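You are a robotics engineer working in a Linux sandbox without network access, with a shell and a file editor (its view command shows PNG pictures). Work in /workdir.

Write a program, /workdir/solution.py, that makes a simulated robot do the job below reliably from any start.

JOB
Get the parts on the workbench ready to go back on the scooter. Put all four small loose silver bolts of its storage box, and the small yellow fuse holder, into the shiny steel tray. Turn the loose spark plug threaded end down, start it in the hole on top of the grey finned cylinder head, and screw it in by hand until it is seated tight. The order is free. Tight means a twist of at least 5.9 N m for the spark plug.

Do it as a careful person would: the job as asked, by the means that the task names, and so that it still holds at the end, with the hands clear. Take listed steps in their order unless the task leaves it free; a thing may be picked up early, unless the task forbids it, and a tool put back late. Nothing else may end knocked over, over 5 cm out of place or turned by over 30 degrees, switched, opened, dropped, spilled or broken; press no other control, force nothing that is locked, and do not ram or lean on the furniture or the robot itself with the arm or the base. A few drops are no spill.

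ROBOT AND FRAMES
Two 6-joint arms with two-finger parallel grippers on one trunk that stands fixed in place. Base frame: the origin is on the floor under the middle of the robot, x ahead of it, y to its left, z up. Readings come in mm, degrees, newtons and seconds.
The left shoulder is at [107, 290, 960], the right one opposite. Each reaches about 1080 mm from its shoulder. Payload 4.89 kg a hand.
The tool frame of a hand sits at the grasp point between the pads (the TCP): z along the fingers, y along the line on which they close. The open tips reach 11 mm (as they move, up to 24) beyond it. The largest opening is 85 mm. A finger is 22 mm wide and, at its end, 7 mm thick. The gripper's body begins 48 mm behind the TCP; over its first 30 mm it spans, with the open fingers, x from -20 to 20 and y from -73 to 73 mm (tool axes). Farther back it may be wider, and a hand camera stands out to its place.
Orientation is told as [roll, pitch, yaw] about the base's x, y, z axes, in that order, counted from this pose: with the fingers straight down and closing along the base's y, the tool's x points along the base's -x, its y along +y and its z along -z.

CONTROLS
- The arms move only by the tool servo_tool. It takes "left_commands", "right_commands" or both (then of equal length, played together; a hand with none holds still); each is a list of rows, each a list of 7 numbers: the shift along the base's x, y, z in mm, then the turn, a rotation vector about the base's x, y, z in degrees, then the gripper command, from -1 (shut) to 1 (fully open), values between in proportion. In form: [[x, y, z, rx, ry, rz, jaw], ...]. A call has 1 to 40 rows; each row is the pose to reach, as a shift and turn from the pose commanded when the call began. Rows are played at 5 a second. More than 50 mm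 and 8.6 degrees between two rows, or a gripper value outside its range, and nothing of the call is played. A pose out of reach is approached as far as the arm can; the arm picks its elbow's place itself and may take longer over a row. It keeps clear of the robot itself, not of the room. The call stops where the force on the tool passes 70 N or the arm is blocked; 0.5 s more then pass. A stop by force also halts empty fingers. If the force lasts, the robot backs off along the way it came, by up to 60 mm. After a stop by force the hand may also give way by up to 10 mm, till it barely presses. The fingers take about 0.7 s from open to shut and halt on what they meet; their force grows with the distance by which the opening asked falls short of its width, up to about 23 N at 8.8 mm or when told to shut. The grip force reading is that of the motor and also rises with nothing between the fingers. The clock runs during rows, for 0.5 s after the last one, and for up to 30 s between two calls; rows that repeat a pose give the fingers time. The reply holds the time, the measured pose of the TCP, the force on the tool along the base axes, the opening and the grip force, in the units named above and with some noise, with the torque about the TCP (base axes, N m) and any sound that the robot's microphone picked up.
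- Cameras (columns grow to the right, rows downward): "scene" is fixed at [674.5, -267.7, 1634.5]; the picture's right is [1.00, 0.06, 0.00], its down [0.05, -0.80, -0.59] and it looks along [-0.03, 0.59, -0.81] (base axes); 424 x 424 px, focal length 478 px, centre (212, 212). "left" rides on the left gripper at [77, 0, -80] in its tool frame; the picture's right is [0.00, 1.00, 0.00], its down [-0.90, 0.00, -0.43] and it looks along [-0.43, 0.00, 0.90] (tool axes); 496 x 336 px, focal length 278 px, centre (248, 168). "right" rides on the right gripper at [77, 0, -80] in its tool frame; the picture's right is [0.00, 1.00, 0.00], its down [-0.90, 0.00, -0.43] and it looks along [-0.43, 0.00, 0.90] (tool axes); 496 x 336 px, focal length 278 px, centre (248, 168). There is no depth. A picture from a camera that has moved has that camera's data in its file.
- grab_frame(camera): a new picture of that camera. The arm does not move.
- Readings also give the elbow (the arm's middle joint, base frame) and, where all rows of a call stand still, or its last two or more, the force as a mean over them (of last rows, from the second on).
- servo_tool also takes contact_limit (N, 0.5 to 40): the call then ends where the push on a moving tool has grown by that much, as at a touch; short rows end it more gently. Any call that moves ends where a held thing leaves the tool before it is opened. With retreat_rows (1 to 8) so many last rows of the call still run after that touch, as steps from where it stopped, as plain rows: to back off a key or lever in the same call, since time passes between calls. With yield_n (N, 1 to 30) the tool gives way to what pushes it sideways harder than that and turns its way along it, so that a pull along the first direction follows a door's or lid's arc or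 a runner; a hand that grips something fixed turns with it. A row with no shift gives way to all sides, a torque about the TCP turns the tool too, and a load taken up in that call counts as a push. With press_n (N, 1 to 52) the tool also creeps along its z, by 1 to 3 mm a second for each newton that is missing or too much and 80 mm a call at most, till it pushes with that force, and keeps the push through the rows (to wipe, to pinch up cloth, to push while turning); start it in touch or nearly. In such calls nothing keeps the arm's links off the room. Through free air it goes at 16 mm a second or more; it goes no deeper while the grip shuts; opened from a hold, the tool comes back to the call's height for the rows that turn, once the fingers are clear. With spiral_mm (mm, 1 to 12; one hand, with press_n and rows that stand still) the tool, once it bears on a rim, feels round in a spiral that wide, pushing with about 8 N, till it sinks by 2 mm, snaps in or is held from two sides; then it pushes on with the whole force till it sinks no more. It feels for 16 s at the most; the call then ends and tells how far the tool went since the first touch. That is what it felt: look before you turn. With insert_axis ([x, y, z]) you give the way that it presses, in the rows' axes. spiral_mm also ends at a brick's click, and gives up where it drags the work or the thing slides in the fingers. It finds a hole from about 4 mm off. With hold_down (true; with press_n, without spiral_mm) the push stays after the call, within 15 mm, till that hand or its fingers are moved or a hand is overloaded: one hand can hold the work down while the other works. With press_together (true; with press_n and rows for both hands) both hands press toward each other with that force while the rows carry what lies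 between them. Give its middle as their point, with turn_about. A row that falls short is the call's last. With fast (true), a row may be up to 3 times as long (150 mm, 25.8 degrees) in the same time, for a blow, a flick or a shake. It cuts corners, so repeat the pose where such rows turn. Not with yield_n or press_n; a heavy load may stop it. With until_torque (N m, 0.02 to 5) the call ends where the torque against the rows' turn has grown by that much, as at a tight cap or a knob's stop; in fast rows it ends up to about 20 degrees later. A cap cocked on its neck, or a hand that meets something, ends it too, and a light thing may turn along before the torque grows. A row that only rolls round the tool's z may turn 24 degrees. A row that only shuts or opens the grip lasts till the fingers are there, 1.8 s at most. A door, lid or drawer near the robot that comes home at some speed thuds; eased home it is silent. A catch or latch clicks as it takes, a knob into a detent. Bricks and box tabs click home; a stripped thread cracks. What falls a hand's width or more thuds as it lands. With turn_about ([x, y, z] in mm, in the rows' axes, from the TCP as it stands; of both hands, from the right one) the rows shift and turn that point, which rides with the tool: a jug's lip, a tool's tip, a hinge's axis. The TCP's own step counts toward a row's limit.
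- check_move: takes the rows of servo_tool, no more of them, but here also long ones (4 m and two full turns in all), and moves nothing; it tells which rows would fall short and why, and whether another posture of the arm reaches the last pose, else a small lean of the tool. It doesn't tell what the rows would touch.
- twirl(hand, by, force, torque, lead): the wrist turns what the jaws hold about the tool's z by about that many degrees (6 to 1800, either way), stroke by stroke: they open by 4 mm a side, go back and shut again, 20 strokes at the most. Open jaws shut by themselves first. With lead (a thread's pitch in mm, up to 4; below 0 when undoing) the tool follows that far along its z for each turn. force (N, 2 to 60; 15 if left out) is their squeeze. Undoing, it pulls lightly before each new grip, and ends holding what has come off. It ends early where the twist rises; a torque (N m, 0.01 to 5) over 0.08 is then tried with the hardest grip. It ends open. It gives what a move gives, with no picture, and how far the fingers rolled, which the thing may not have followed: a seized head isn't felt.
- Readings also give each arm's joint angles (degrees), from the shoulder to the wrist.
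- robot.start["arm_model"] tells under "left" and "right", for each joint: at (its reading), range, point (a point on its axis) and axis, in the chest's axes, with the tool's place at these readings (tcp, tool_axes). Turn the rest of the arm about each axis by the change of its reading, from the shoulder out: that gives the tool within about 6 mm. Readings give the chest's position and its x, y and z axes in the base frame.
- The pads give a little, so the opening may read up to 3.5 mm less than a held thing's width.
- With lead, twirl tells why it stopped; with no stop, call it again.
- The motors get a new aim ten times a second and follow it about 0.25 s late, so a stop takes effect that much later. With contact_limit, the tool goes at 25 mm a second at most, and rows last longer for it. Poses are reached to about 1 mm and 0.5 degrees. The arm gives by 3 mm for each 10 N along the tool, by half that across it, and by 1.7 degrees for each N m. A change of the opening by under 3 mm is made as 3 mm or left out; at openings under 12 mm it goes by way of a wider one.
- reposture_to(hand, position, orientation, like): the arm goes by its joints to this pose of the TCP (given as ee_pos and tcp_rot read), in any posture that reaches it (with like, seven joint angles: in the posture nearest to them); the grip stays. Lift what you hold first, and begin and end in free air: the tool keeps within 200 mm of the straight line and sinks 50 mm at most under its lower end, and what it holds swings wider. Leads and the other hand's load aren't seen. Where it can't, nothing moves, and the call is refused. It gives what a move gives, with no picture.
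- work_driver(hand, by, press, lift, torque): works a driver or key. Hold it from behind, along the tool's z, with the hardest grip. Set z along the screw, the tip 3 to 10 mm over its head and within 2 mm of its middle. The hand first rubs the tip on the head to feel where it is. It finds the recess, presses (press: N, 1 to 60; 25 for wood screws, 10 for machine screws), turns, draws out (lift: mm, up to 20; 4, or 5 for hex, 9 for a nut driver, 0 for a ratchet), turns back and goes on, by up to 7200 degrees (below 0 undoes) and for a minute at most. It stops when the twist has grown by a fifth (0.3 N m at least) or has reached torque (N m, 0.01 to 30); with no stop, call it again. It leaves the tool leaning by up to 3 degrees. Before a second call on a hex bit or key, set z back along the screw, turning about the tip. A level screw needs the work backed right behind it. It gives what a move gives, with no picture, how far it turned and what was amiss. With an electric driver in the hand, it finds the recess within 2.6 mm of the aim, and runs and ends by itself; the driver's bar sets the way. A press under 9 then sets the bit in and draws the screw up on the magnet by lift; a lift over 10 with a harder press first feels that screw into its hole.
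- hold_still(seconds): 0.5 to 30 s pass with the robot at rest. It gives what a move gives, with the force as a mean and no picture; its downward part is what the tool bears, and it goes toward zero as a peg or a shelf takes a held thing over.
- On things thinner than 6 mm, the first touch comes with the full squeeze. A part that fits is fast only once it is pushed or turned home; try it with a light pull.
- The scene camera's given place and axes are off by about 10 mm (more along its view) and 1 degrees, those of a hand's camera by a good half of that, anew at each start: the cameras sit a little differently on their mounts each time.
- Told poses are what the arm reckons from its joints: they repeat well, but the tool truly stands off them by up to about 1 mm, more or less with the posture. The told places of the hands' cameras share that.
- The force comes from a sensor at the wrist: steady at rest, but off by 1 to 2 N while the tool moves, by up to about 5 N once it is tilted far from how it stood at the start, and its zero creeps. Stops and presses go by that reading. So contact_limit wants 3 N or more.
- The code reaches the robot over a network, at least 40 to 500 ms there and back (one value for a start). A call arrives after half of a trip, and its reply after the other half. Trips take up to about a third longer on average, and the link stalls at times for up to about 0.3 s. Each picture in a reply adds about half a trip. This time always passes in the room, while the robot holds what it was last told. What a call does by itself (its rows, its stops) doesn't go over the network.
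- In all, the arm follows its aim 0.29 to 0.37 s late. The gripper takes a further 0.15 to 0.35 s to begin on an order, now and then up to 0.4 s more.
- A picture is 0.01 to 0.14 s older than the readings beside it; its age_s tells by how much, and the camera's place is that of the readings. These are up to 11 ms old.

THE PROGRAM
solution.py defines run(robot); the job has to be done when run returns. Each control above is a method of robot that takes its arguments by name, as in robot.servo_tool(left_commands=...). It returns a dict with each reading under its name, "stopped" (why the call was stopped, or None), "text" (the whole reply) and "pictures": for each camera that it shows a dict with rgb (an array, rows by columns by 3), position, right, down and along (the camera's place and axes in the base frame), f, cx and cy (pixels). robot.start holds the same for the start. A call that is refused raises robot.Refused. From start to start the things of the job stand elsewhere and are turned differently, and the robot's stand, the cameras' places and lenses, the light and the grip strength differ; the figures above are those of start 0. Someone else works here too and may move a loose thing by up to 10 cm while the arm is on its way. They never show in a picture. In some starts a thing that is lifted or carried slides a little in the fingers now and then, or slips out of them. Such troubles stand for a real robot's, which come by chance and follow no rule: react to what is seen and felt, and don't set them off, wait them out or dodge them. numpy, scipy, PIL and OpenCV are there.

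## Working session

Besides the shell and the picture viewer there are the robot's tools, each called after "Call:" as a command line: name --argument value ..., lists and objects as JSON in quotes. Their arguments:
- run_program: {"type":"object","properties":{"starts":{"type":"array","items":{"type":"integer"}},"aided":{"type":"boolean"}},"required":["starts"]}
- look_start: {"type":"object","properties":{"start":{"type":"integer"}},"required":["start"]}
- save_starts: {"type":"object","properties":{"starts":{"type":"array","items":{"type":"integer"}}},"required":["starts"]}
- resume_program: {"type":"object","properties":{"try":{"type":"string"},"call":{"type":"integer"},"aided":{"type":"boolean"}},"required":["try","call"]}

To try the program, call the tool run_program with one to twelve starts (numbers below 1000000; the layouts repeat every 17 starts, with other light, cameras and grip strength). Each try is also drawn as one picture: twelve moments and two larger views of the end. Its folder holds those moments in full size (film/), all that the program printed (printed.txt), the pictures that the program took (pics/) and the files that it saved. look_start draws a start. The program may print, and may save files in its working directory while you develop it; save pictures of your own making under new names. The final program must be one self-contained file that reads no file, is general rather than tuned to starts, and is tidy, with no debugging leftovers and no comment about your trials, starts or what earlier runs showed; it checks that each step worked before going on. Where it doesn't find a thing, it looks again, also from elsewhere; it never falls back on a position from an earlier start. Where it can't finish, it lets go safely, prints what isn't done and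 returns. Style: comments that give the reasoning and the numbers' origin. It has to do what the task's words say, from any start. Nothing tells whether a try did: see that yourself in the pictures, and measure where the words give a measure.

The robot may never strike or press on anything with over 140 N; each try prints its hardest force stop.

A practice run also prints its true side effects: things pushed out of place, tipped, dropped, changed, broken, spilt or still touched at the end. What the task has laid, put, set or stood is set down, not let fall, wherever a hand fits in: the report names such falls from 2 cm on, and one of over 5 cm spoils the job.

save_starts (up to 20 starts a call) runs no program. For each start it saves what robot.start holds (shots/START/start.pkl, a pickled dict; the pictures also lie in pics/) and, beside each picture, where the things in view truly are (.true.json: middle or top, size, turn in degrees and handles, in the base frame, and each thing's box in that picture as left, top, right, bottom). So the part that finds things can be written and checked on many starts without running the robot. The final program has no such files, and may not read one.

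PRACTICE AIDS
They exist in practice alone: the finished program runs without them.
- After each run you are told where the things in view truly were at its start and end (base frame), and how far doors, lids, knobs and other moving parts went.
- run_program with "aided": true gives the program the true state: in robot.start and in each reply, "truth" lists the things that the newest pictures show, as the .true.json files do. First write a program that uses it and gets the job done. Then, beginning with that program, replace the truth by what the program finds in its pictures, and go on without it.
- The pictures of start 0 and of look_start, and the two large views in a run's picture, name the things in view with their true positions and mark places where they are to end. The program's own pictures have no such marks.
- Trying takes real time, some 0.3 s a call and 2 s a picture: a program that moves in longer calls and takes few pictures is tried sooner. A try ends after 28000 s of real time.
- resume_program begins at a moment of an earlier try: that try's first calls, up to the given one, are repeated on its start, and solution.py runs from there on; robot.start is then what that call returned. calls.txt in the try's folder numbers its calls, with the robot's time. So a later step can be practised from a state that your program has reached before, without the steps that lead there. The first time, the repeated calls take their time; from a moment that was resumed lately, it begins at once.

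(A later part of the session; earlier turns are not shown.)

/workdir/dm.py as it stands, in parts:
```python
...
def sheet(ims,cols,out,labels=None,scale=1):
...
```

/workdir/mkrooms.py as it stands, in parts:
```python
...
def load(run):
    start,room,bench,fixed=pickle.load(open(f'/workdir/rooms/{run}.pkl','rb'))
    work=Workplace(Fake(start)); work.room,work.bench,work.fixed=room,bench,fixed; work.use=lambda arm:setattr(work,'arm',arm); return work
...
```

Call:
run_program --starts '[612,613,614,615,616,617,618,619,620,621,622,623]' --aided false

```text
start 612: the program ran to its end; ended at 877 s after 512 calls; force stops 0; side effects: none; picture: runs/064_start612/film.png
truly, at the start (base frame, mm): box bolt middle [818.0, 31.0, 807.0], turned -48.0 degrees; parts tray middle [827.0, 163.0, 812.0], turned -45.0 degrees; box bolt middle [740.0, 66.0, 807.0], turned -51.0 degrees; box bolt middle [650.0, 39.0, 811.0], turned 18.0 degrees; box bolt middle [598.0, 143.0, 811.0], turned 109.0 degrees; fuse holder middle [812.0, 321.0, 806.0], turned -2.0 degrees; cylinder head middle [905.0, 368.0, 849.0], turned -45.0 degrees; drive case cover middle [658.0, 473.0, 813.0], turned -45.0 degrees; spark plug middle [697.0, 245.0, 808.0], turned -45.0 degrees
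truly, at the end (base frame, mm): box bolt middle [869.0, 147.0, 811.0], turned -134.0 degrees; parts tray middle [827.0, 163.0, 812.0], turned -45.0 degrees; box bolt middle [843.0, 122.0, 811.0], turned -135.0 degrees; box bolt middle [837.0, 172.0, 815.0], turned 96.0 degrees; box bolt middle [807.0, 201.0, 815.0], turned 175.0 degrees; fuse holder middle [801.0, 162.0, 810.0], turned -44.0 degrees; cylinder head middle [905.0, 368.0, 849.0], turned -45.0 degrees
truly, parts that move: left bench drawer slides from 0 (shut) to 340 (open) mm: 0 at the start, 0 to 0 on the way, 0 at the end; right bench drawer slides from 0 (shut) to 340 (open) mm: 0 at the start, 0 to 0 on the way, 0 at the end
The plug is tight with 7.6 N m; the last degrees were turned with the plug spanner.
The job is done.

start 613: the program ran to its end; ended at 878 s after 494 calls; force stops 0; side effects: none; picture: runs/064_start613/film.png
truly, at the start (base frame, mm): box bolt middle [450.0, -107.0, 807.0], turned -93.0 degrees; parts tray middle [550.0, -20.0, 812.0], turned -90.0 degrees; box bolt middle [420.0, -27.0, 807.0], turned -96.0 degrees; box bolt middle [331.0, 251.0, 811.0], turned 37.0 degrees; box bolt middle [356.0, 1.0, 811.0], turned -106.0 degrees; fuse holder middle [517.0, 269.0, 806.0], turned 89.0 degrees; cylinder head middle [750.0, 70.0, 849.0], turned -90.0 degrees; drive case cover middle [650.0, 319.0, 813.0], turned -90.0 degrees; 8 mm T-wrench middle [665.0, -202.0, 806.0], turned 0.0 degrees; scooter battery middle [770.0, -150.0, 850.0], turned -15.0 degrees; spark plug middle [516.0, 130.0, 808.0], turned -90.0 degrees; plug spanner middle [840.0, 357.0, 811.0], turned 0.0 degrees
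truly, at the end (base frame, mm): box bolt middle [567.0, -63.0, 811.0], turned -2.0 degrees; parts tray middle [550.0, -20.0, 812.0], turned -90.0 degrees; box bolt middle [532.0, -62.0, 811.0], turned 0.0 degrees; box bolt middle [564.0, -20.0, 815.0], turned 72.0 degrees; box bolt middle [567.0, 20.0, 815.0], turned -157.0 degrees; fuse holder middle [532.0, 2.0, 810.0], turned 89.0 degrees; cylinder head middle [750.0, 70.0, 849.0], turned -90.0 degrees
truly, parts that move: left bench drawer slides from 0 (shut) to 340 (open) mm: 0 at the start, 0 to 0 on the way, 0 at the end
The plug is tight with 7.6 N m; the last degrees were turned with the plug spanner.
The job is done.

start 614: the program ran to its end; ended at 874 s after 499 calls; force stops 0; side effects: none; picture: runs/064_start614/film.png
truly, at the start (base frame, mm): box bolt middle [450.0, -207.0, 807.0], turned -93.0 degrees; parts tray middle [550.0, -120.0, 812.0], turned -90.0 degrees; box bolt middle [420.0, -127.0, 807.0], turned -96.0 degrees; box bolt middle [532.0, 63.0, 811.0], turned -63.0 degrees; box bolt middle [523.0, 240.0, 811.0], turned -27.0 degrees; fuse holder middle [362.0, 91.0, 806.0], turned -15.0 degrees; cylinder head middle [750.0, -30.0, 849.0], turned -90.0 degrees; drive case cover middle [650.0, 219.0, 813.0], turned -90.0 degrees; scooter battery middle [770.0, -250.0, 850.0], turned -15.0 degrees; 8 mm T-wrench middle [665.0, -302.0, 806.0], turned 0.0 degrees; spark plug middle [516.0, 30.0, 808.0], turned -90.0 degrees; plug spanner middle [840.0, 257.0, 811.0], turned 0.0 degrees
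truly, at the end (base frame, mm): box bolt middle [567.0, -162.0, 811.0], turned -90.0 degrees; parts tray middle [550.0, -120.0, 812.0], turned -90.0 degrees; box bolt middle [531.0, -163.0, 811.0], turned -1.0 degrees; box bolt middle [568.0, -81.0, 815.0], turned -15.0 degrees; box bolt middle [563.0, -124.0, 815.0], turned -4.0 degrees; fuse holder middle [532.0, -101.0, 810.0], turned -91.0 degrees; cylinder head middle [750.0, -30.0, 849.0], turned -90.0 degrees
truly, parts that move: left bench drawer slides from 0 (shut) to 340 (open) mm: 0 at the start, 0 to 0 on the way, 0 at the end
The plug is tight with 7.5 N m; the last degrees were turned with the plug spanner.
The job is done.

start 615: the program ran to its end; ended at 919 s after 499 calls; force stops 0; side effects: none; picture: runs/064_start615/film.png
truly, at the start (base frame, mm): box bolt middle [500.0, -257.0, 807.0], turned -93.0 degrees; parts tray middle [600.0, -170.0, 812.0], turned -90.0 degrees; box bolt middle [470.0, -177.0, 807.0], turned -96.0 degrees; box bolt middle [702.0, -153.0, 811.0], turned -160.0 degrees; box bolt middle [532.0, 227.0, 811.0], turned -22.0 degrees; fuse holder middle [454.0, -57.0, 806.0], turned -23.0 degrees; cylinder head middle [800.0, -80.0, 849.0], turned -90.0 degrees; 8 mm T-wrench middle [715.0, -352.0, 806.0], turned 0.0 degrees; scooter battery middle [820.0, -300.0, 850.0], turned -15.0 degrees; drive case cover middle [700.0, 169.0, 813.0], turned -90.0 degrees; spark plug middle [566.0, -20.0, 808.0], turned -90.0 degrees
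truly, at the end (base frame, mm): box bolt middle [619.0, -128.0, 811.0], turned -90.0 degrees; parts tray middle [600.0, -170.0, 812.0], turned -90.0 degrees; box bolt middle [616.0, -211.0, 811.0], turned 0.0 degrees; box bolt middle [580.0, -214.0, 815.0], turned 164.0 degrees; box bolt middle [617.0, -169.0, 815.0], turned -78.0 degrees; fuse holder middle [581.0, -153.0, 810.0], turned -90.0 degrees; cylinder head middle [800.0, -80.0, 849.0], turned -90.0 degrees
truly, parts that move: left bench drawer slides from 0 (shut) to 340 (open) mm: 0 at the start, 0 to 0 on the way, 0 at the end
The plug is tight with 7.7 N m; the last degrees were turned with the plug spanner.
The job is done.

start 616: the program ran to its end; ended at 944 s after 519 calls; force stops 0; side effects: none; picture: runs/064_start616/film.png
truly, at the start (base frame, mm): box bolt middle [450.0, -207.0, 807.0], turned -93.0 degrees; parts tray middle [577.0, -92.0, 812.0], turned -177.0 degrees; box bolt middle [420.0, -127.0, 807.0], turned -96.0 degrees; box bolt middle [512.0, 128.0, 811.0], turned 52.0 degrees; box bolt middle [555.0, 221.0, 811.0], turned 156.0 degrees; fuse holder middle [365.0, -166.0, 806.0], turned -82.0 degrees; cylinder head middle [750.0, -30.0, 849.0], turned -90.0 degrees; 8 mm T-wrench middle [665.0, -302.0, 806.0], turned 0.0 degrees; scooter battery middle [770.0, -250.0, 850.0], turned -15.0 degrees; drive case cover middle [650.0, 219.0, 813.0], turned -90.0 degrees; spark plug middle [516.0, 30.0, 808.0], turned -90.0 degrees
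truly, at the end (base frame, mm): box bolt middle [534.0, -114.0, 811.0], turned 5.0 degrees; parts tray middle [577.0, -92.0, 812.0], turned -177.0 degrees; box bolt middle [532.0, -76.0, 811.0], turned 3.0 degrees; box bolt middle [618.0, -110.0, 815.0], turned 95.0 degrees; box bolt middle [577.0, -107.0, 815.0], turned 73.0 degrees; fuse holder middle [595.0, -73.0, 810.0], turned -176.0 degrees; cylinder head middle [750.0, -30.0, 849.0], turned -90.0 degrees
truly, parts that move: left bench drawer slides from 0 (shut) to 340 (open) mm: 0 at the start, 0 to 0 on the way, 0 at the end
The plug is tight with 7.6 N m; the last degrees were turned with the plug spanner.
With the fuse: the fingers closed to 0 mm at [ 363. -146.  826.]
The job is done.

start 617: the program ran to its end; ended at 882 s after 488 calls; force stops 0; side effects: none; picture: runs/064_start617/film.png
truly, at the start (base frame, mm): box bolt middle [400.0, -57.0, 807.0], turned -93.0 degrees; parts tray middle [411.0, -168.0, 812.0], turned 25.0 degrees; box bolt middle [370.0, 23.0, 807.0], turned -96.0 degrees; box bolt middle [308.0, 92.0, 811.0], turned 159.0 degrees; box bolt middle [409.0, 20.0, 811.0], turned -148.0 degrees; fuse holder middle [370.0, 161.0, 806.0], turned -171.0 degrees; cylinder head middle [700.0, 120.0, 849.0], turned -90.0 degrees; 8 mm T-wrench middle [615.0, -152.0, 806.0], turned 0.0 degrees; scooter battery middle [720.0, -100.0, 850.0], turned -15.0 degrees; drive case cover middle [600.0, 369.0, 813.0], turned -90.0 degrees; spark plug middle [466.0, 180.0, 808.0], turned -90.0 degrees; plug spanner middle [790.0, 407.0, 811.0], turned 0.0 degrees; lid middle [960.0, 460.0, 1015.0], turned -80.0 degrees
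truly, at the end (base frame, mm): box bolt middle [364.0, -165.0, 810.0], turned -103.0 degrees; parts tray middle [411.0, -168.0, 812.0], turned 25.0 degrees; box bolt middle [455.0, -166.0, 811.0], turned 25.0 degrees; box bolt middle [419.0, -187.0, 815.0], turned -148.0 degrees; box bolt middle [377.0, -202.0, 815.0], turned -159.0 degrees; fuse holder middle [421.0, -143.0, 810.0], turned -156.0 degrees; cylinder head middle [700.0, 120.0, 849.0], turned -90.0 degrees; drive case cover middle [600.0, 369.0, 813.0], turned -90.0 degrees
truly, parts that move: left bench drawer slides from 0 (shut) to 340 (open) mm: 0 at the start, 0 to 0 on the way, 0 at the end
The plug is tight with 7.7 N m; the last degrees were turned with the plug spanner.
The job is done.

start 618: the program ran to its end; ended at 1193 s after 646 calls; force stops 0; side effects: none; picture: runs/064_start618/film.png
truly, at the start (base frame, mm): box bolt middle [350.0, -7.0, 807.0], turned -93.0 degrees; parts tray middle [472.0, 115.0, 812.0], turned -9.0 degrees; box bolt middle [320.0, 73.0, 807.0], turned -96.0 degrees; box bolt middle [301.0, 116.0, 811.0], turned 21.0 degrees; box bolt middle [230.0, 236.0, 811.0], turned 61.0 degrees; fuse holder middle [254.0, 153.0, 806.0], turned -66.0 degrees; cylinder head middle [650.0, 170.0, 849.0], turned -90.0 degrees; scooter battery middle [670.0, -50.0, 850.0], turned -15.0 degrees; drive case cover middle [550.0, 419.0, 813.0], turned -90.0 degrees; 8 mm T-wrench middle [565.0, -102.0, 806.0], turned 0.0 degrees; spark plug middle [416.0, 230.0, 808.0], turned -90.0 degrees; plug spanner middle [740.0, 457.0, 811.0], turned 0.0 degrees; air box lid middle [880.0, -120.0, 871.0], turned -90.0 degrees; air filter box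 middle [880.0, -100.0, 825.0], turned -90.0 degrees
truly, at the end (base frame, mm): box bolt middle [428.0, 141.0, 811.0], turned -8.0 degrees; parts tray middle [472.0, 115.0, 812.0], turned -9.0 degrees; box bolt middle [510.0, 92.0, 811.0], turned 172.0 degrees; box bolt middle [511.0, 127.0, 815.0], turned 68.0 degrees; box bolt middle [472.0, 133.0, 815.0], turned 4.0 degrees; fuse holder middle [448.0, 100.0, 810.0], turned -9.0 degrees; cylinder head middle [650.0, 170.0, 849.0], turned -90.0 degrees; drive case cover middle [550.0, 419.0, 813.0], turned -90.0 degrees
truly, parts that move: left bench drawer slides from 0 (shut) to 340 (open) mm: 0 at the start, 0 to 0 on the way, 0 at the end; right bench drawer slides from 0 (shut) to 340 (open) mm: 0 at the start, 0 to 0 on the way, 0 at the end
Trouble: the plug's thread does not take
The plug is tight with 7.5 N m; the last degrees were turned with the plug spanner.
The job is done.

start 619: the program ran to its end; ended at 838 s after 481 calls; force stops 0; side effects: none; picture: runs/064_start619/film.png
truly, at the start (base frame, mm): box bolt middle [400.0, -157.0, 807.0], turned -93.0 degrees; parts tray middle [500.0, -70.0, 812.0], turned -90.0 degrees; box bolt middle [370.0, -77.0, 807.0], turned -96.0 degrees; box bolt middle [454.0, -184.0, 811.0], turned -119.0 degrees; box bolt middle [478.0, 31.0, 811.0], turned 112.0 degrees; fuse holder middle [330.0, 172.0, 806.0], turned 99.0 degrees; cylinder head middle [700.0, 20.0, 849.0], turned -90.0 degrees; drive case cover middle [600.0, 269.0, 813.0], turned -90.0 degrees; plug spanner middle [790.0, 307.0, 811.0], turned 0.0 degrees; scooter battery middle [720.0, -200.0, 850.0], turned -15.0 degrees; 8 mm T-wrench middle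 [615.0, -252.0, 806.0], turned 0.0 degrees; motor oil bottle middle [960.0, 360.0, 911.0], turned -80.0 degrees; spark plug middle [466.0, 80.0, 808.0], turned -90.0 degrees; funnel middle [940.0, 200.0, 862.0], turned -90.0 degrees; measuring jug middle [940.0, 0.0, 872.0], turned -90.0 degrees
truly, at the end (base frame, mm): box bolt middle [520.0, -74.0, 811.0], turned 91.0 degrees; parts tray middle [500.0, -70.0, 812.0], turned -90.0 degrees; box bolt middle [520.0, -31.0, 811.0], turned 90.0 degrees; box bolt middle [521.0, -113.0, 815.0], turned 17.0 degrees; box bolt middle [484.0, -113.0, 815.0], turned -159.0 degrees; fuse holder middle [483.0, -47.0, 810.0], turned 90.0 degrees; cylinder head middle [700.0, 20.0, 849.0], turned -90.0 degrees
truly, parts that move: left bench drawer slides from 0 (shut) to 340 (open) mm: 0 at the start, 0 to 0 on the way, 0 at the end
The plug is tight with 7.3 N m; the last degrees were turned with the plug spanner.
The job is done.

start 620: the program ran to its end; ended at 1117 s after 626 calls; force stops 0; side effects: none; picture: runs/064_start620/film.png
truly, at the start (base frame, mm): box bolt middle [400.0, -257.0, 807.0], turned -93.0 degrees; parts tray middle [500.0, -170.0, 812.0], turned -90.0 degrees; box bolt middle [370.0, -177.0, 807.0], turned -96.0 degrees; box bolt middle [505.0, 53.0, 811.0], turned 142.0 degrees; box bolt middle [318.0, 133.0, 811.0], turned 99.0 degrees; fuse holder middle [286.0, -21.0, 806.0], turned -90.0 degrees; cylinder head middle [700.0, -80.0, 849.0], turned -90.0 degrees; drive case cover middle [600.0, 169.0, 813.0], turned -90.0 degrees; plug spanner middle [790.0, 207.0, 811.0], turned 0.0 degrees; spark plug middle [466.0, -20.0, 808.0], turned -90.0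 degrees; 8 mm T-wrench middle [615.0, -352.0, 806.0], turned 0.0 degrees; scooter battery middle [720.0, -300.0, 850.0], turned -15.0 degrees; funnel middle [940.0, 100.0, 862.0], turned -90.0 degrees; motor oil bottle middle [960.0, 260.0, 911.0], turned -80.0 degrees; measuring jug middle [940.0, -100.0, 872.0], turned -90.0 degrees
truly, at the end (base frame, mm): box bolt middle [517.0, -131.0, 811.0], turned 1.0 degrees; parts tray middle [500.0, -170.0, 812.0], turned -90.0 degrees; box bolt middle [479.0, -212.0, 811.0], turned -1.0 degrees; box bolt middle [516.0, -213.0, 815.0], turned 106.0 degrees; box bolt middle [516.0, -171.0, 815.0], turned 33.0 degrees; fuse holder middle [483.0, -149.0, 810.0], turned -90.0 degrees; cylinder head middle [700.0, -80.0, 849.0], turned -90.0 degrees; 8 mm T-wrench middle [615.0, -352.0, 806.0], turned 0.0 degrees
truly, parts that move: left bench drawer slides from 0 (shut) to 340 (open) mm: 0 at the start, 0 to 0 on the way, 0 at the end
The plug is tight with 7.7 N m; the last degrees were turned with the plug spanner.
With the fuse: it slipped out of the right hand at [ 482. -130.  866.]
With the fuse: the fingers met something 21 mm over [421. -92. 826.]
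With the fuse: the fingers met something 12 mm over [421. -80. 828.]
With the fuse: it had to be drawn into the open
The job is done.

start 621: the program ran to its end; ended at 1370 s after 791 calls; force stops 0; side effects: none; picture: runs/064_start621/film.png
truly, at the start (base frame, mm): box bolt middle [350.0, -7.0, 807.0], turned -93.0 degrees; parts tray middle [450.0, 80.0, 812.0], turned -90.0 degrees; box bolt middle [320.0, 73.0, 807.0], turned -96.0 degrees; box bolt middle [313.0, 286.0, 811.0], turned -168.0 degrees; box bolt middle [307.0, 248.0, 811.0], turned 31.0 degrees; fuse holder middle [339.0, 390.0, 806.0], turned -80.0 degrees; cylinder head middle [650.0, 170.0, 849.0], turned -90.0 degrees; drive case cover middle [550.0, 419.0, 813.0], turned -90.0 degrees; spark plug middle [416.0, 230.0, 808.0], turned -90.0 degrees; scooter battery middle [670.0, -50.0, 850.0], turned -15.0 degrees; plug spanner middle [740.0, 457.0, 811.0], turned 0.0 degrees; 8 mm T-wrench middle [565.0, -102.0, 806.0], turned 0.0 degrees
truly, at the end (base frame, mm): box bolt middle [431.0, 39.0, 811.0], turned 0.0 degrees; parts tray middle [450.0, 80.0, 812.0], turned -90.0 degrees; box bolt middle [471.0, 35.0, 811.0], turned 91.0 degrees; box bolt middle [464.0, 80.0, 815.0], turned -127.0 degrees; box bolt middle [464.0, 122.0, 815.0], turned 99.0 degrees; fuse holder middle [433.0, 100.0, 810.0], turned -90.0 degrees; cylinder head middle [650.0, 170.0, 849.0], turned -90.0 degrees; drive case cover middle [550.0, 419.0, 813.0], turned -90.0 degrees
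truly, parts that move: left bench drawer slides from 0 (shut) to 340 (open) mm: 0 at the start, 0 to 0 on the way, 0 at the end
Trouble: it slipped out of the left hand at [427. 227. 846.]
Trouble: the socket does not go over the plug
The plug is tight with 7.3 N m; the last degrees were turned with the plug spanner.
With the fuse: the fingers closed to 0 mm at [335. 411. 826.]
The job is done.

start 622: the program ran to its end; ended at 1082 s after 514 calls; force stops 0; side effects: none; picture: runs/064_start622/film.png
truly, at the start (base frame, mm): box bolt middle [500.0, -257.0, 807.0], turned -93.0 degrees; parts tray middle [600.0, -115.0, 812.0], turned 167.0 degrees; box bolt middle [470.0, -177.0, 807.0], turned -96.0 degrees; box bolt middle [486.0, 14.0, 811.0], turned 101.0 degrees; box bolt middle [485.0, 210.0, 811.0], turned 83.0 degrees; fuse holder middle [559.0, 51.0, 806.0], turned -59.0 degrees; cylinder head middle [800.0, -80.0, 849.0], turned -90.0 degrees; drive case cover middle [700.0, 169.0, 813.0], turned -90.0 degrees; spark plug middle [566.0, -20.0, 808.0], turned -90.0 degrees; 8 mm T-wrench middle [715.0, -352.0, 806.0], turned 0.0 degrees; scooter battery middle [820.0, -300.0, 850.0], turned -15.0 degrees
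truly, at the end (base frame, mm): box bolt middle [564.0, -86.0, 811.0], turned 169.0 degrees; parts tray middle [600.0, -115.0, 812.0], turned 167.0 degrees; box bolt middle [638.0, -140.0, 811.0], turned 170.0 degrees; box bolt middle [644.0, -103.0, 815.0], turned -49.0 degrees; box bolt middle [603.0, -94.0, 815.0], turned 4.0 degrees; fuse holder middle [575.0, -128.0, 810.0], turned 166.0 degrees; cylinder head middle [800.0, -80.0, 849.0], turned -90.0 degrees
truly, parts that move: left bench drawer slides from 0 (shut) to 340 (open) mm: 0 at the start, 0 to 0 on the way, 0 at the end
The plug is tight with 7.5 N m; the last degrees were turned with the plug spanner.
The job is done.

start 623: the program ran to its end; ended at 1055 s after 607 calls; force stops 0; side effects: none; picture: runs/064_start623/film.png
truly, at the start (base frame, mm): box bolt middle [350.0, -307.0, 807.0], turned -93.0 degrees; parts tray middle [450.0, -220.0, 812.0], turned -90.0 degrees; box bolt middle [320.0, -227.0, 807.0], turned -96.0 degrees; box bolt middle [303.0, 35.0, 811.0], turned -102.0 degrees; box bolt middle [373.0, -144.0, 811.0], turned -133.0 degrees; fuse holder middle [365.0, 16.0, 806.0], turned -2.0 degrees; cylinder head middle [650.0, -130.0, 849.0], turned -90.0 degrees; drive case cover middle [550.0, 119.0, 813.0], turned -90.0 degrees; 8 mm T-wrench middle [565.0, -402.0, 806.0], turned 0.0 degrees; plug spanner middle [740.0, 157.0, 811.0], turned 0.0 degrees; scooter battery middle [670.0, -350.0, 850.0], turned -15.0 degrees; spark plug middle [416.0, -70.0, 808.0], turned -90.0 degrees; motor oil bottle middle [910.0, 210.0, 911.0], turned -80.0 degrees; funnel middle [890.0, 50.0, 862.0], turned -90.0 degrees
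truly, at the end (base frame, mm): box bolt middle [469.0, -263.0, 811.0], turned -91.0 degrees; parts tray middle [450.0, -220.0, 812.0], turned -90.0 degrees; box bolt middle [433.0, -264.0, 811.0], turned -90.0 degrees; box bolt middle [472.0, -220.0, 810.0], turned 100.0 degrees; box bolt middle [467.0, -178.0, 810.0], turned 40.0 degrees; fuse holder middle [432.0, -203.0, 810.0], turned -90.0 degrees; cylinder head middle [650.0, -130.0, 849.0], turned -90.0 degrees; 8 mm T-wrench middle [565.0, -402.0, 806.0], turned 0.0 degrees
truly, parts that move: left bench drawer slides from 0 (shut) to 340 (open) mm: 0 at the start, 0 to 0 on the way, 0 at the end
The plug is tight with 7.3 N m; the last degrees were turned with the plug spanner.
With the bolt: the fingers closed to 0 mm at [ 375. -144.  826.]
With the bolt: it slipped out of the right hand at [ 401. -119.  865.]
The job is done.
```

```bash
cd /workdir; cmp solution.py solution_063.py && cmp solution.py runs/064_start623/solution.py && echo same; ls runs/064_start612/film; cat > t_end.py <<'E'
from pr import *
H={612:(905,368),613:(750,70),614:(750,-30),615:(800,-80),616:(750,-30),617:(700,120),618:(650,170),619:(700,20),620:(700,-80),621:(650,170),622:(800,-80),623:(650,-130)}
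ims=[];L=[]
for s,xy in H.items():
    P=np.array([*xy,915.]); best=None
    ps=sorted(glob.glob(f'runs/064_start{s}/pics/*.json'),key=lambda p:int(p.split('/')[-1].split('_')[0]))
    for p in ps[-8:]:
        j=json.load(open(p)); d=P-j['position']; z=d@j['along']
        u=j['cx']+j['f']*(d@j['right'])/z; v=j['cy']+j['f']*(d@j['down'])/z
        if z>50 and 15<u<481 and 15<v<321 and (v<215 or abs(u-248)<65):
            m=min(u,496-u,v,336-v,50)
            if best is None or m>=best[0]: best=(m,p,u,v,z)
    if best is None: ims.append(np.zeros((300,300,3))); L.append(f'{s} none'); continue
    _,p,u,v,z=best; im=cv2.imread(p[:-4]+'png')[...,::-1]; r=278*75/z; k=150/r
    ims.append(cv2.warpAffine(im,np.array([[k,0,150-k*u],[0,k,150-k*v]]),(300,300),flags=cv2.INTER_CUBIC)); L.append(f"{s} {p.split('/')[-1][:-5]}")
sheet(ims,4,'v/a.png',L)
E
python t_end.py
```

```text
same
00_0s.png
01_23s.png
02_60s.png
03_83s.png
04_145s.png
05_220s.png
06_279s.png
07_387s.png
08_478s.png
09_589s.png
10_809s.png
11_877s.png
```

View /workdir/v/a.png

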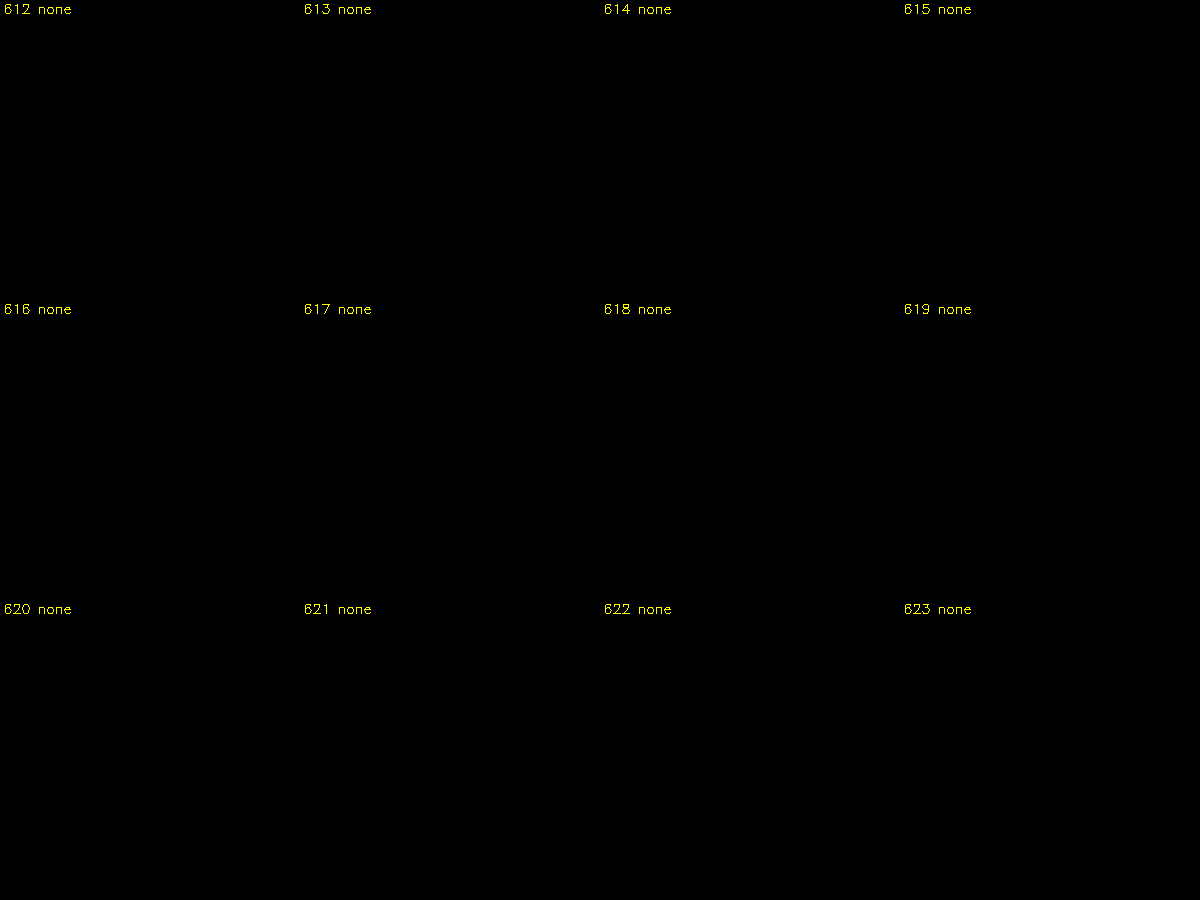

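```bash
cd /workdir && cat > t_end.py <<'E'
from pr import *
H={612:(905,368),613:(750,70),614:(750,-30),615:(800,-80),616:(750,-30),617:(700,120),618:(650,170),619:(700,20),620:(700,-80),621:(650,170),622:(800,-80),623:(650,-130)}
ims=[];L=[]
for s,xy in H.items():
    P=np.array([*xy,900.]); j=json.load(open(f'runs/064_start{s}/pics/000_scene.json'))
    im=cv2.imread(sorted(glob.glob(f'runs/064_start{s}/film/*.png'))[-1])[...,::-1]
    d=P-j['position']; z=d@j['along']; sc=im.shape[1]/(2*j['cx'])
    u=(j['cx']+j['f']*(d@j['right'])/z)*sc; v=(j['cy']+j['f']*(d@j['down'])/z)*sc
    k=170/(j['f']*sc*120/z)
    ims.append(cv2.warpAffine(im,np.array([[k,0,170-k*u],[0,k,170-k*v]]),(340,340),flags=cv2.INTER_CUBIC)); L.append(s)
sheet(ims,4,'v/a.png',L)
E
python t_end.py
```

```text
(no output)
```

View /workdir/v/a.png

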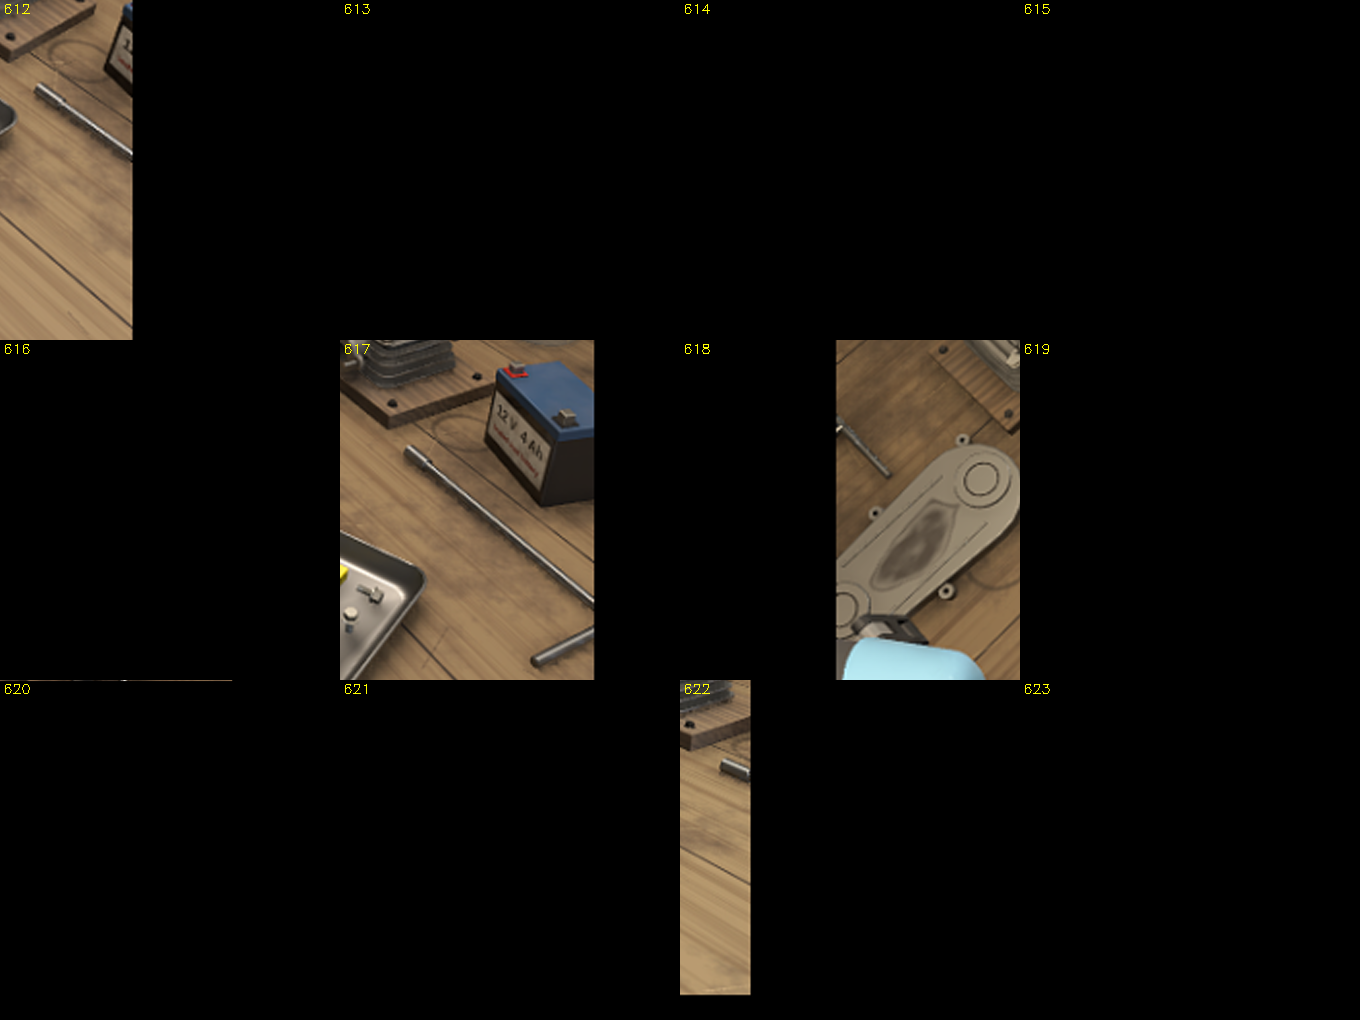

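```bash
cd /workdir && python - <<'E'
from dm import *
ims=[cv2.imread(sorted(glob.glob(f'runs/064_start{s}/film/*.png'))[-1])[...,::-1] for s in range(612,624)]
print([i.shape for i in ims])
ims=[i[:,:i.shape[0]] if i.shape[1]>1.5*i.shape[0] else i for i in ims]
sheet(ims,4,'v/a.png',list(range(612,624)))
E
```

```text
[(400, 640, 3), (400, 640, 3), (400, 640, 3), (400, 640, 3), (400, 640, 3), (400, 640, 3), (400, 640, 3), (400, 640, 3), (400, 640, 3), (400, 640, 3), (400, 640, 3), (400, 640, 3)]
```

View /workdir/v/a.png

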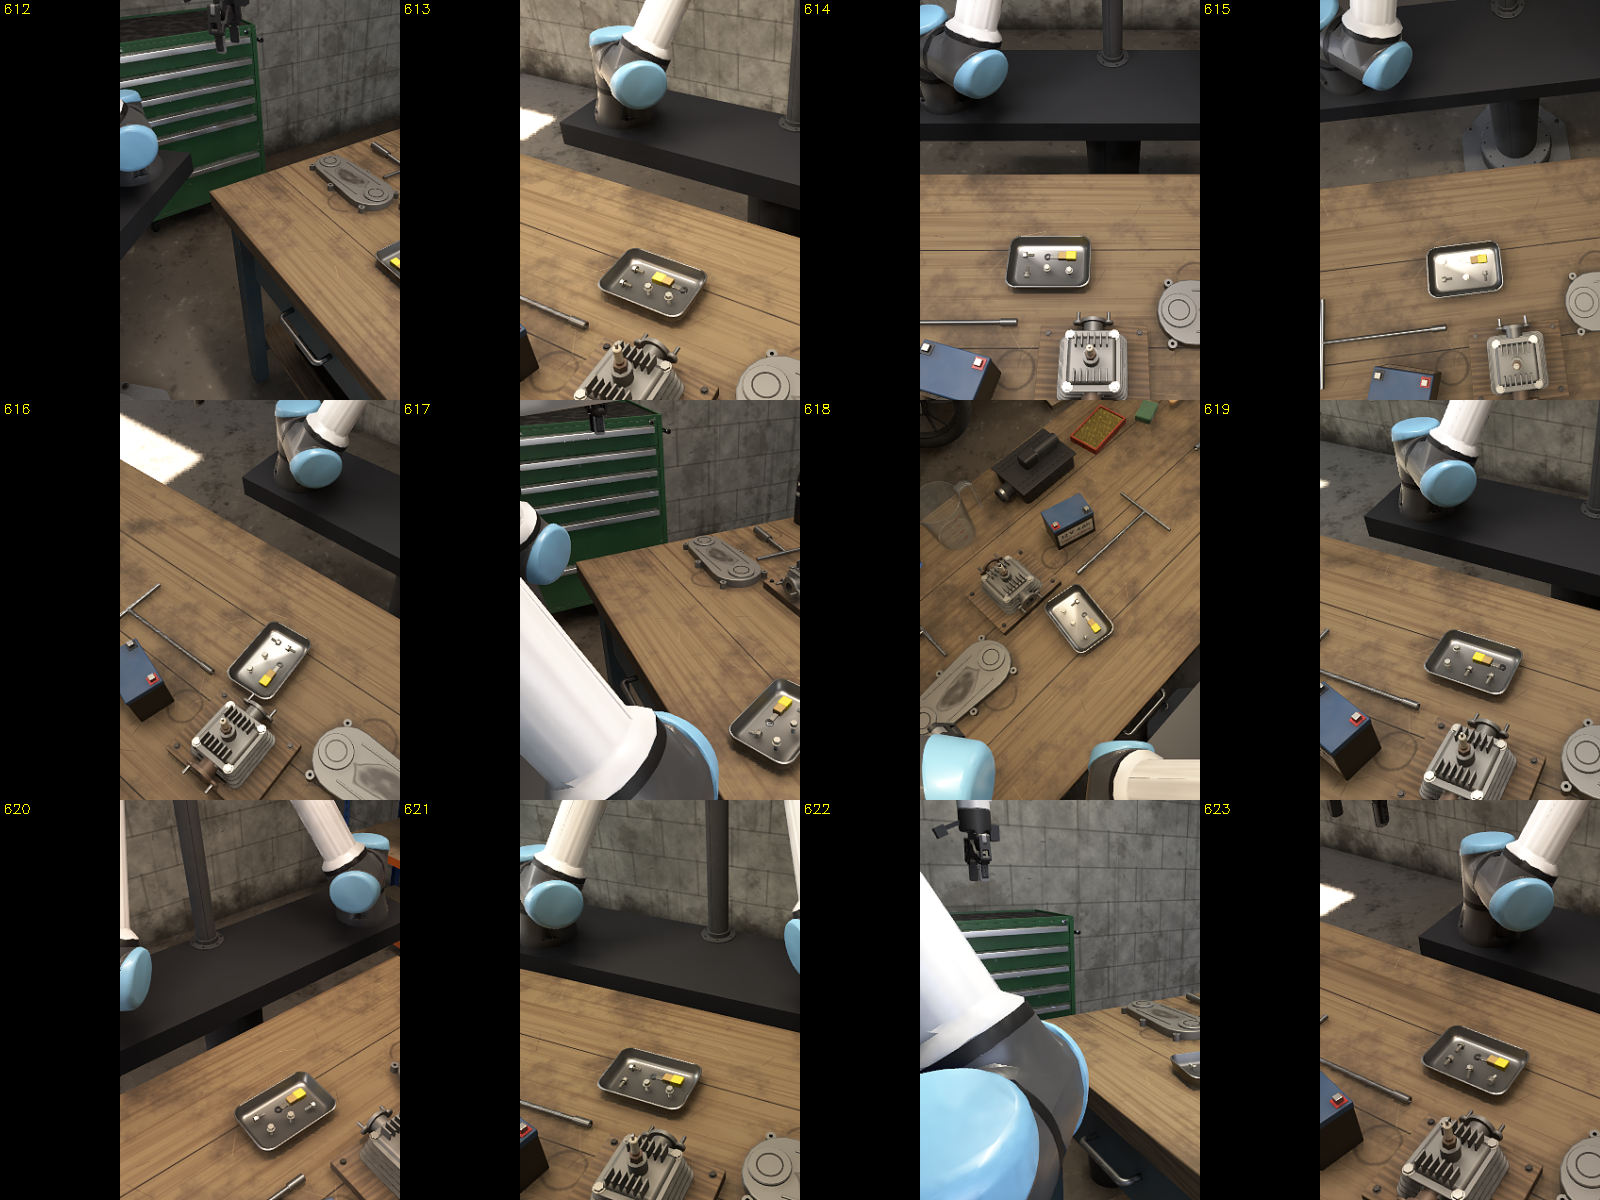

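```bash
cd /workdir && sed -i 's/\[-1\])\[...,::-1\]$/[-1])[:,120:520,::-1]/' t_end.py && python t_end.py
```

```text
(no output)
```

View /workdir/v/a.png

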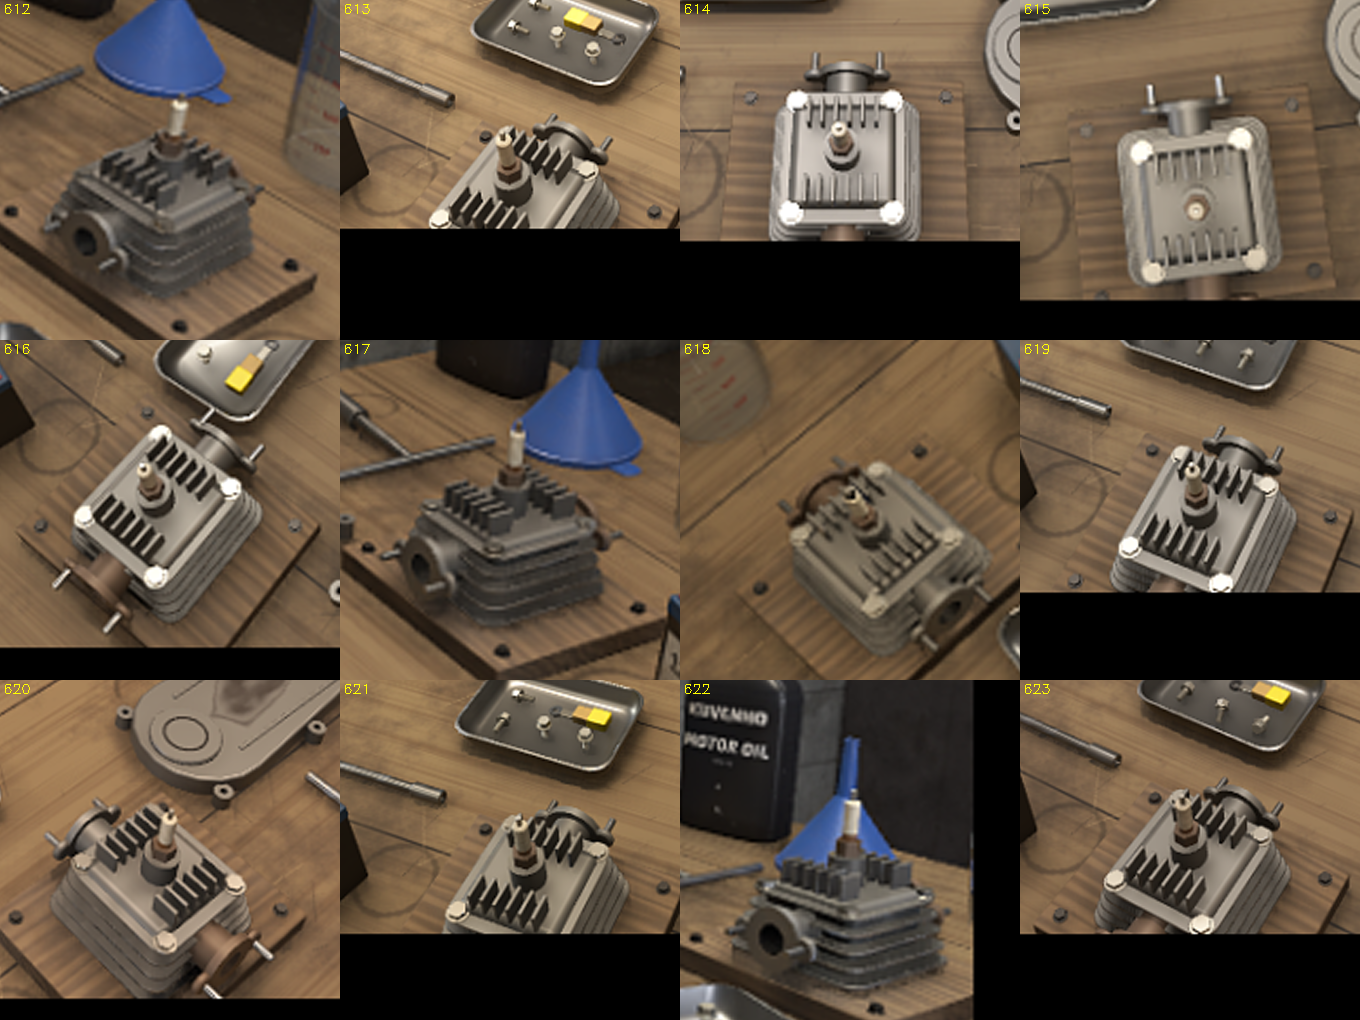

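Call:
run_program --starts '[624,625,626,627,628]' --aided false

```text
start 624: the program ran to its end; ended at 962 s after 515 calls; force stops 0; side effects: none; picture: runs/065_start624/film.png
truly, at the start (base frame, mm): box bolt middle [747.0, -111.0, 807.0], turned -48.0 degrees; parts tray middle [757.0, 21.0, 812.0], turned -45.0 degrees; box bolt middle [669.0, -75.0, 807.0], turned -51.0 degrees; box bolt middle [639.0, -132.0, 811.0], turned 145.0 degrees; box bolt middle [514.0, -2.0, 811.0], turned -23.0 degrees; fuse holder middle [466.0, 64.0, 806.0], turned 9.0 degrees; cylinder head middle [834.0, 226.0, 849.0], turned -45.0 degrees; drive case cover middle [588.0, 332.0, 813.0], turned -45.0 degrees; plug spanner middle [695.0, 493.0, 811.0], turned 45.0 degrees; spark plug middle [626.0, 103.0, 808.0], turned -45.0 degrees; motor oil bottle middle [778.0, 651.0, 911.0], turned -35.0 degrees; funnel middle [877.0, 523.0, 862.0], turned -45.0 degrees; measuring jug middle [1018.0, 382.0, 872.0], turned -45.0 degrees
truly, at the end (base frame, mm): box bolt middle [772.0, -20.0, 811.0], turned 45.0 degrees; parts tray middle [757.0, 21.0, 812.0], turned -45.0 degrees; box bolt middle [799.0, 6.0, 811.0], turned -45.0 degrees; box bolt middle [737.0, 63.0, 815.0], turned -128.0 degrees; box bolt middle [767.0, 32.0, 815.0], turned 67.0 degrees; fuse holder middle [730.0, 24.0, 810.0], turned -45.0 degrees; cylinder head middle [834.0, 226.0, 849.0], turned -45.0 degrees; drive case cover middle [588.0, 332.0, 813.0], turned -45.0 degrees
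truly, parts that move: left bench drawer slides from 0 (shut) to 340 (open) mm: 0 at the start, 0 to 0 on the way, 0 at the end
The plug is tight with 7.2 N m; the last degrees were turned with the plug spanner.
The job is done.

start 625: the program ran to its end; ended at 881 s after 493 calls; force stops 0; side effects: none; picture: runs/065_start625/film.png
truly, at the start (base frame, mm): box bolt middle [550.0, -307.0, 807.0], turned -93.0 degrees; parts tray middle [650.0, -220.0, 812.0], turned -90.0 degrees; box bolt middle [520.0, -227.0, 807.0], turned -96.0 degrees; box bolt middle [652.0, -5.0, 811.0], turned -148.0 degrees; box bolt middle [523.0, 142.0, 811.0], turned 111.0 degrees; fuse holder middle [451.0, -286.0, 806.0], turned -2.0 degrees; cylinder head middle [850.0, -130.0, 849.0], turned -90.0 degrees; 8 mm T-wrench middle [765.0, -402.0, 806.0], turned 0.0 degrees; spark plug middle [616.0, -70.0, 808.0], turned -90.0 degrees; scooter battery middle [870.0, -350.0, 850.0], turned -15.0 degrees; drive case cover middle [750.0, 119.0, 813.0], turned -90.0 degrees
truly, at the end (base frame, mm): box bolt middle [669.0, -258.0, 811.0], turned -91.0 degrees; parts tray middle [650.0, -220.0, 812.0], turned -90.0 degrees; box bolt middle [632.0, -262.0, 811.0], turned -93.0 degrees; box bolt middle [667.0, -179.0, 815.0], turned 178.0 degrees; box bolt middle [666.0, -222.0, 815.0], turned 59.0 degrees; fuse holder middle [633.0, -202.0, 810.0], turned -91.0 degrees; cylinder head middle [850.0, -130.0, 849.0], turned -90.0 degrees
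truly, parts that move: left bench drawer slides from 0 (shut) to 340 (open) mm: 0 at the start, 0 to 0 on the way, 0 at the end
The plug is tight with 7.6 N m; the last degrees were turned with the plug spanner.
The job is done.

start 626: the program ran to its end; ended at 1038 s after 511 calls; force stops 0; side effects: none; picture: runs/065_start626/film.png
truly, at the start (base frame, mm): box bolt middle [450.0, -7.0, 807.0], turned -93.0 degrees; parts tray middle [550.0, 80.0, 812.0], turned -90.0 degrees; box bolt middle [420.0, 73.0, 807.0], turned -96.0 degrees; box bolt middle [508.0, -30.0, 811.0], turned 130.0 degrees; box bolt middle [441.0, 273.0, 811.0], turned 37.0 degrees; fuse holder middle [360.0, 204.0, 806.0], turned -1.0 degrees; cylinder head middle [750.0, 170.0, 849.0], turned -90.0 degrees; 8 mm T-wrench middle [665.0, -102.0, 806.0], turned 0.0 degrees; scooter battery middle [770.0, -50.0, 850.0], turned -15.0 degrees; drive case cover middle [650.0, 419.0, 813.0], turned -90.0 degrees; spark plug middle [516.0, 230.0, 808.0], turned -90.0 degrees; plug spanner middle [840.0, 457.0, 811.0], turned 0.0 degrees
truly, at the end (base frame, mm): box bolt middle [567.0, 37.0, 811.0], turned 91.0 degrees; parts tray middle [550.0, 80.0, 812.0], turned -90.0 degrees; box bolt middle [530.0, 37.0, 811.0], turned 89.0 degrees; box bolt middle [567.0, 120.0, 815.0], turned -65.0 degrees; box bolt middle [564.0, 79.0, 815.0], turned 54.0 degrees; fuse holder middle [533.0, 101.0, 810.0], turned -90.0 degrees; cylinder head middle [750.0, 170.0, 849.0], turned -90.0 degrees
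truly, parts that move: left bench drawer slides from 0 (shut) to 340 (open) mm: 0 at the start, 0 to 0 on the way, 0 at the end
The plug is tight with 7.7 N m; the last degrees were turned with the plug spanner.
With the fuse: the fingers closed to 0 mm at [338. 205. 826.]
The job is done.

start 627: the program ran to its end; ended at 1081 s after 599 calls; force stops 0; side effects: funnel tipped; funnel on the floor; funnel was pushed out of place; picture: runs/065_start627/film.png
truly, at the start (base frame, mm): box bolt middle [400.0, 43.0, 807.0], turned -93.0 degrees; parts tray middle [500.0, 130.0, 812.0], turned -90.0 degrees; box bolt middle [370.0, 123.0, 807.0], turned -96.0 degrees; box bolt middle [422.0, 122.0, 811.0], turned -5.0 degrees; box bolt middle [604.0, 249.0, 811.0], turned 89.0 degrees; fuse holder middle [353.0, 267.0, 806.0], turned 42.0 degrees; cylinder head middle [700.0, 220.0, 849.0], turned -90.0 degrees; drive case cover middle [600.0, 469.0, 813.0], turned -90.0 degrees; scooter battery middle [720.0, 0.0, 850.0], turned -15.0 degrees; 8 mm T-wrench middle [615.0, -52.0, 806.0], turned 0.0 degrees; spark plug middle [466.0, 280.0, 808.0], turned -90.0 degrees; plug spanner middle [790.0, 507.0, 811.0], turned 0.0 degrees; air box lid middle [930.0, -70.0, 871.0], turned -90.0 degrees
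truly, at the end (base frame, mm): box bolt middle [515.0, 174.0, 811.0], turned -87.0 degrees; parts tray middle [500.0, 130.0, 812.0], turned -90.0 degrees; box bolt middle [519.0, 91.0, 811.0], turned -178.0 degrees; box bolt middle [478.0, 89.0, 815.0], turned 2.0 degrees; box bolt middle [514.0, 130.0, 815.0], turned 106.0 degrees; fuse holder middle [482.0, 154.0, 810.0], turned 91.0 degrees; cylinder head middle [700.0, 220.0, 849.0], turned -90.0 degrees; drive case cover middle [600.0, 469.0, 813.0], turned -90.0 degrees
truly, parts that move: left bench drawer slides from 0 (shut) to 340 (open) mm: 0 at the start, 0 to 0 on the way, 0 at the end
Trouble: it slipped out of the left hand at [ 760.  546. 1094.]
The plug is tight with 7.2 N m; the last degrees were turned with the plug spanner.
Not done: the thing that stood at [942. 408.] is out of its place

start 628: the program ran to its end; ended at 1166 s after 653 calls; force stops 0; side effects: none; picture: runs/065_start628/film.png
truly, at the start (base frame, mm): box bolt middle [400.0, -257.0, 807.0], turned -93.0 degrees; parts tray middle [481.0, -109.0, 812.0], turned -5.0 degrees; box bolt middle [370.0, -177.0, 807.0], turned -96.0 degrees; box bolt middle [390.0, 33.0, 811.0], turned -148.0 degrees; box bolt middle [461.0, 293.0, 811.0], turned -62.0 degrees; fuse holder middle [376.0, 113.0, 806.0], turned -165.0 degrees; cylinder head middle [700.0, -80.0, 849.0], turned -90.0 degrees; 8 mm T-wrench middle [615.0, -352.0, 806.0], turned 0.0 degrees; scooter battery middle [720.0, -300.0, 850.0], turned -15.0 degrees; drive case cover middle [600.0, 169.0, 813.0], turned -90.0 degrees; plug spanner middle [790.0, 207.0, 811.0], turned 0.0 degrees; motor oil bottle middle [960.0, 260.0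, 911.0], turned -80.0 degrees; spark plug middle [466.0, -20.0, 808.0], turned -90.0 degrees; funnel middle [940.0, 100.0, 862.0], turned -90.0 degrees
truly, at the end (base frame, mm): box bolt middle [437.0, -85.0, 811.0], turned -6.0 degrees; parts tray middle [481.0, -109.0, 812.0], turned -5.0 degrees; box bolt middle [519.0, -130.0, 811.0], turned -6.0 degrees; box bolt middle [523.0, -97.0, 815.0], turned -120.0 degrees; box bolt middle [482.0, -87.0, 815.0], turned -142.0 degrees; fuse holder middle [457.0, -124.0, 810.0], turned 175.0 degrees; cylinder head middle [700.0, -80.0, 849.0], turned -90.0 degrees; 8 mm T-wrench middle [615.0, -352.0, 806.0], turned 0.0 degrees
truly, parts that move: left bench drawer slides from 0 (shut) to 340 (open) mm: 0 at the start, 0 to 0 on the way, 0 at the end
Trouble: it slipped out of the right hand at [455.  55. 881.]
The plug is tight with 7.3 N m; the last degrees were turned with the plug spanner.
The job is done.
```

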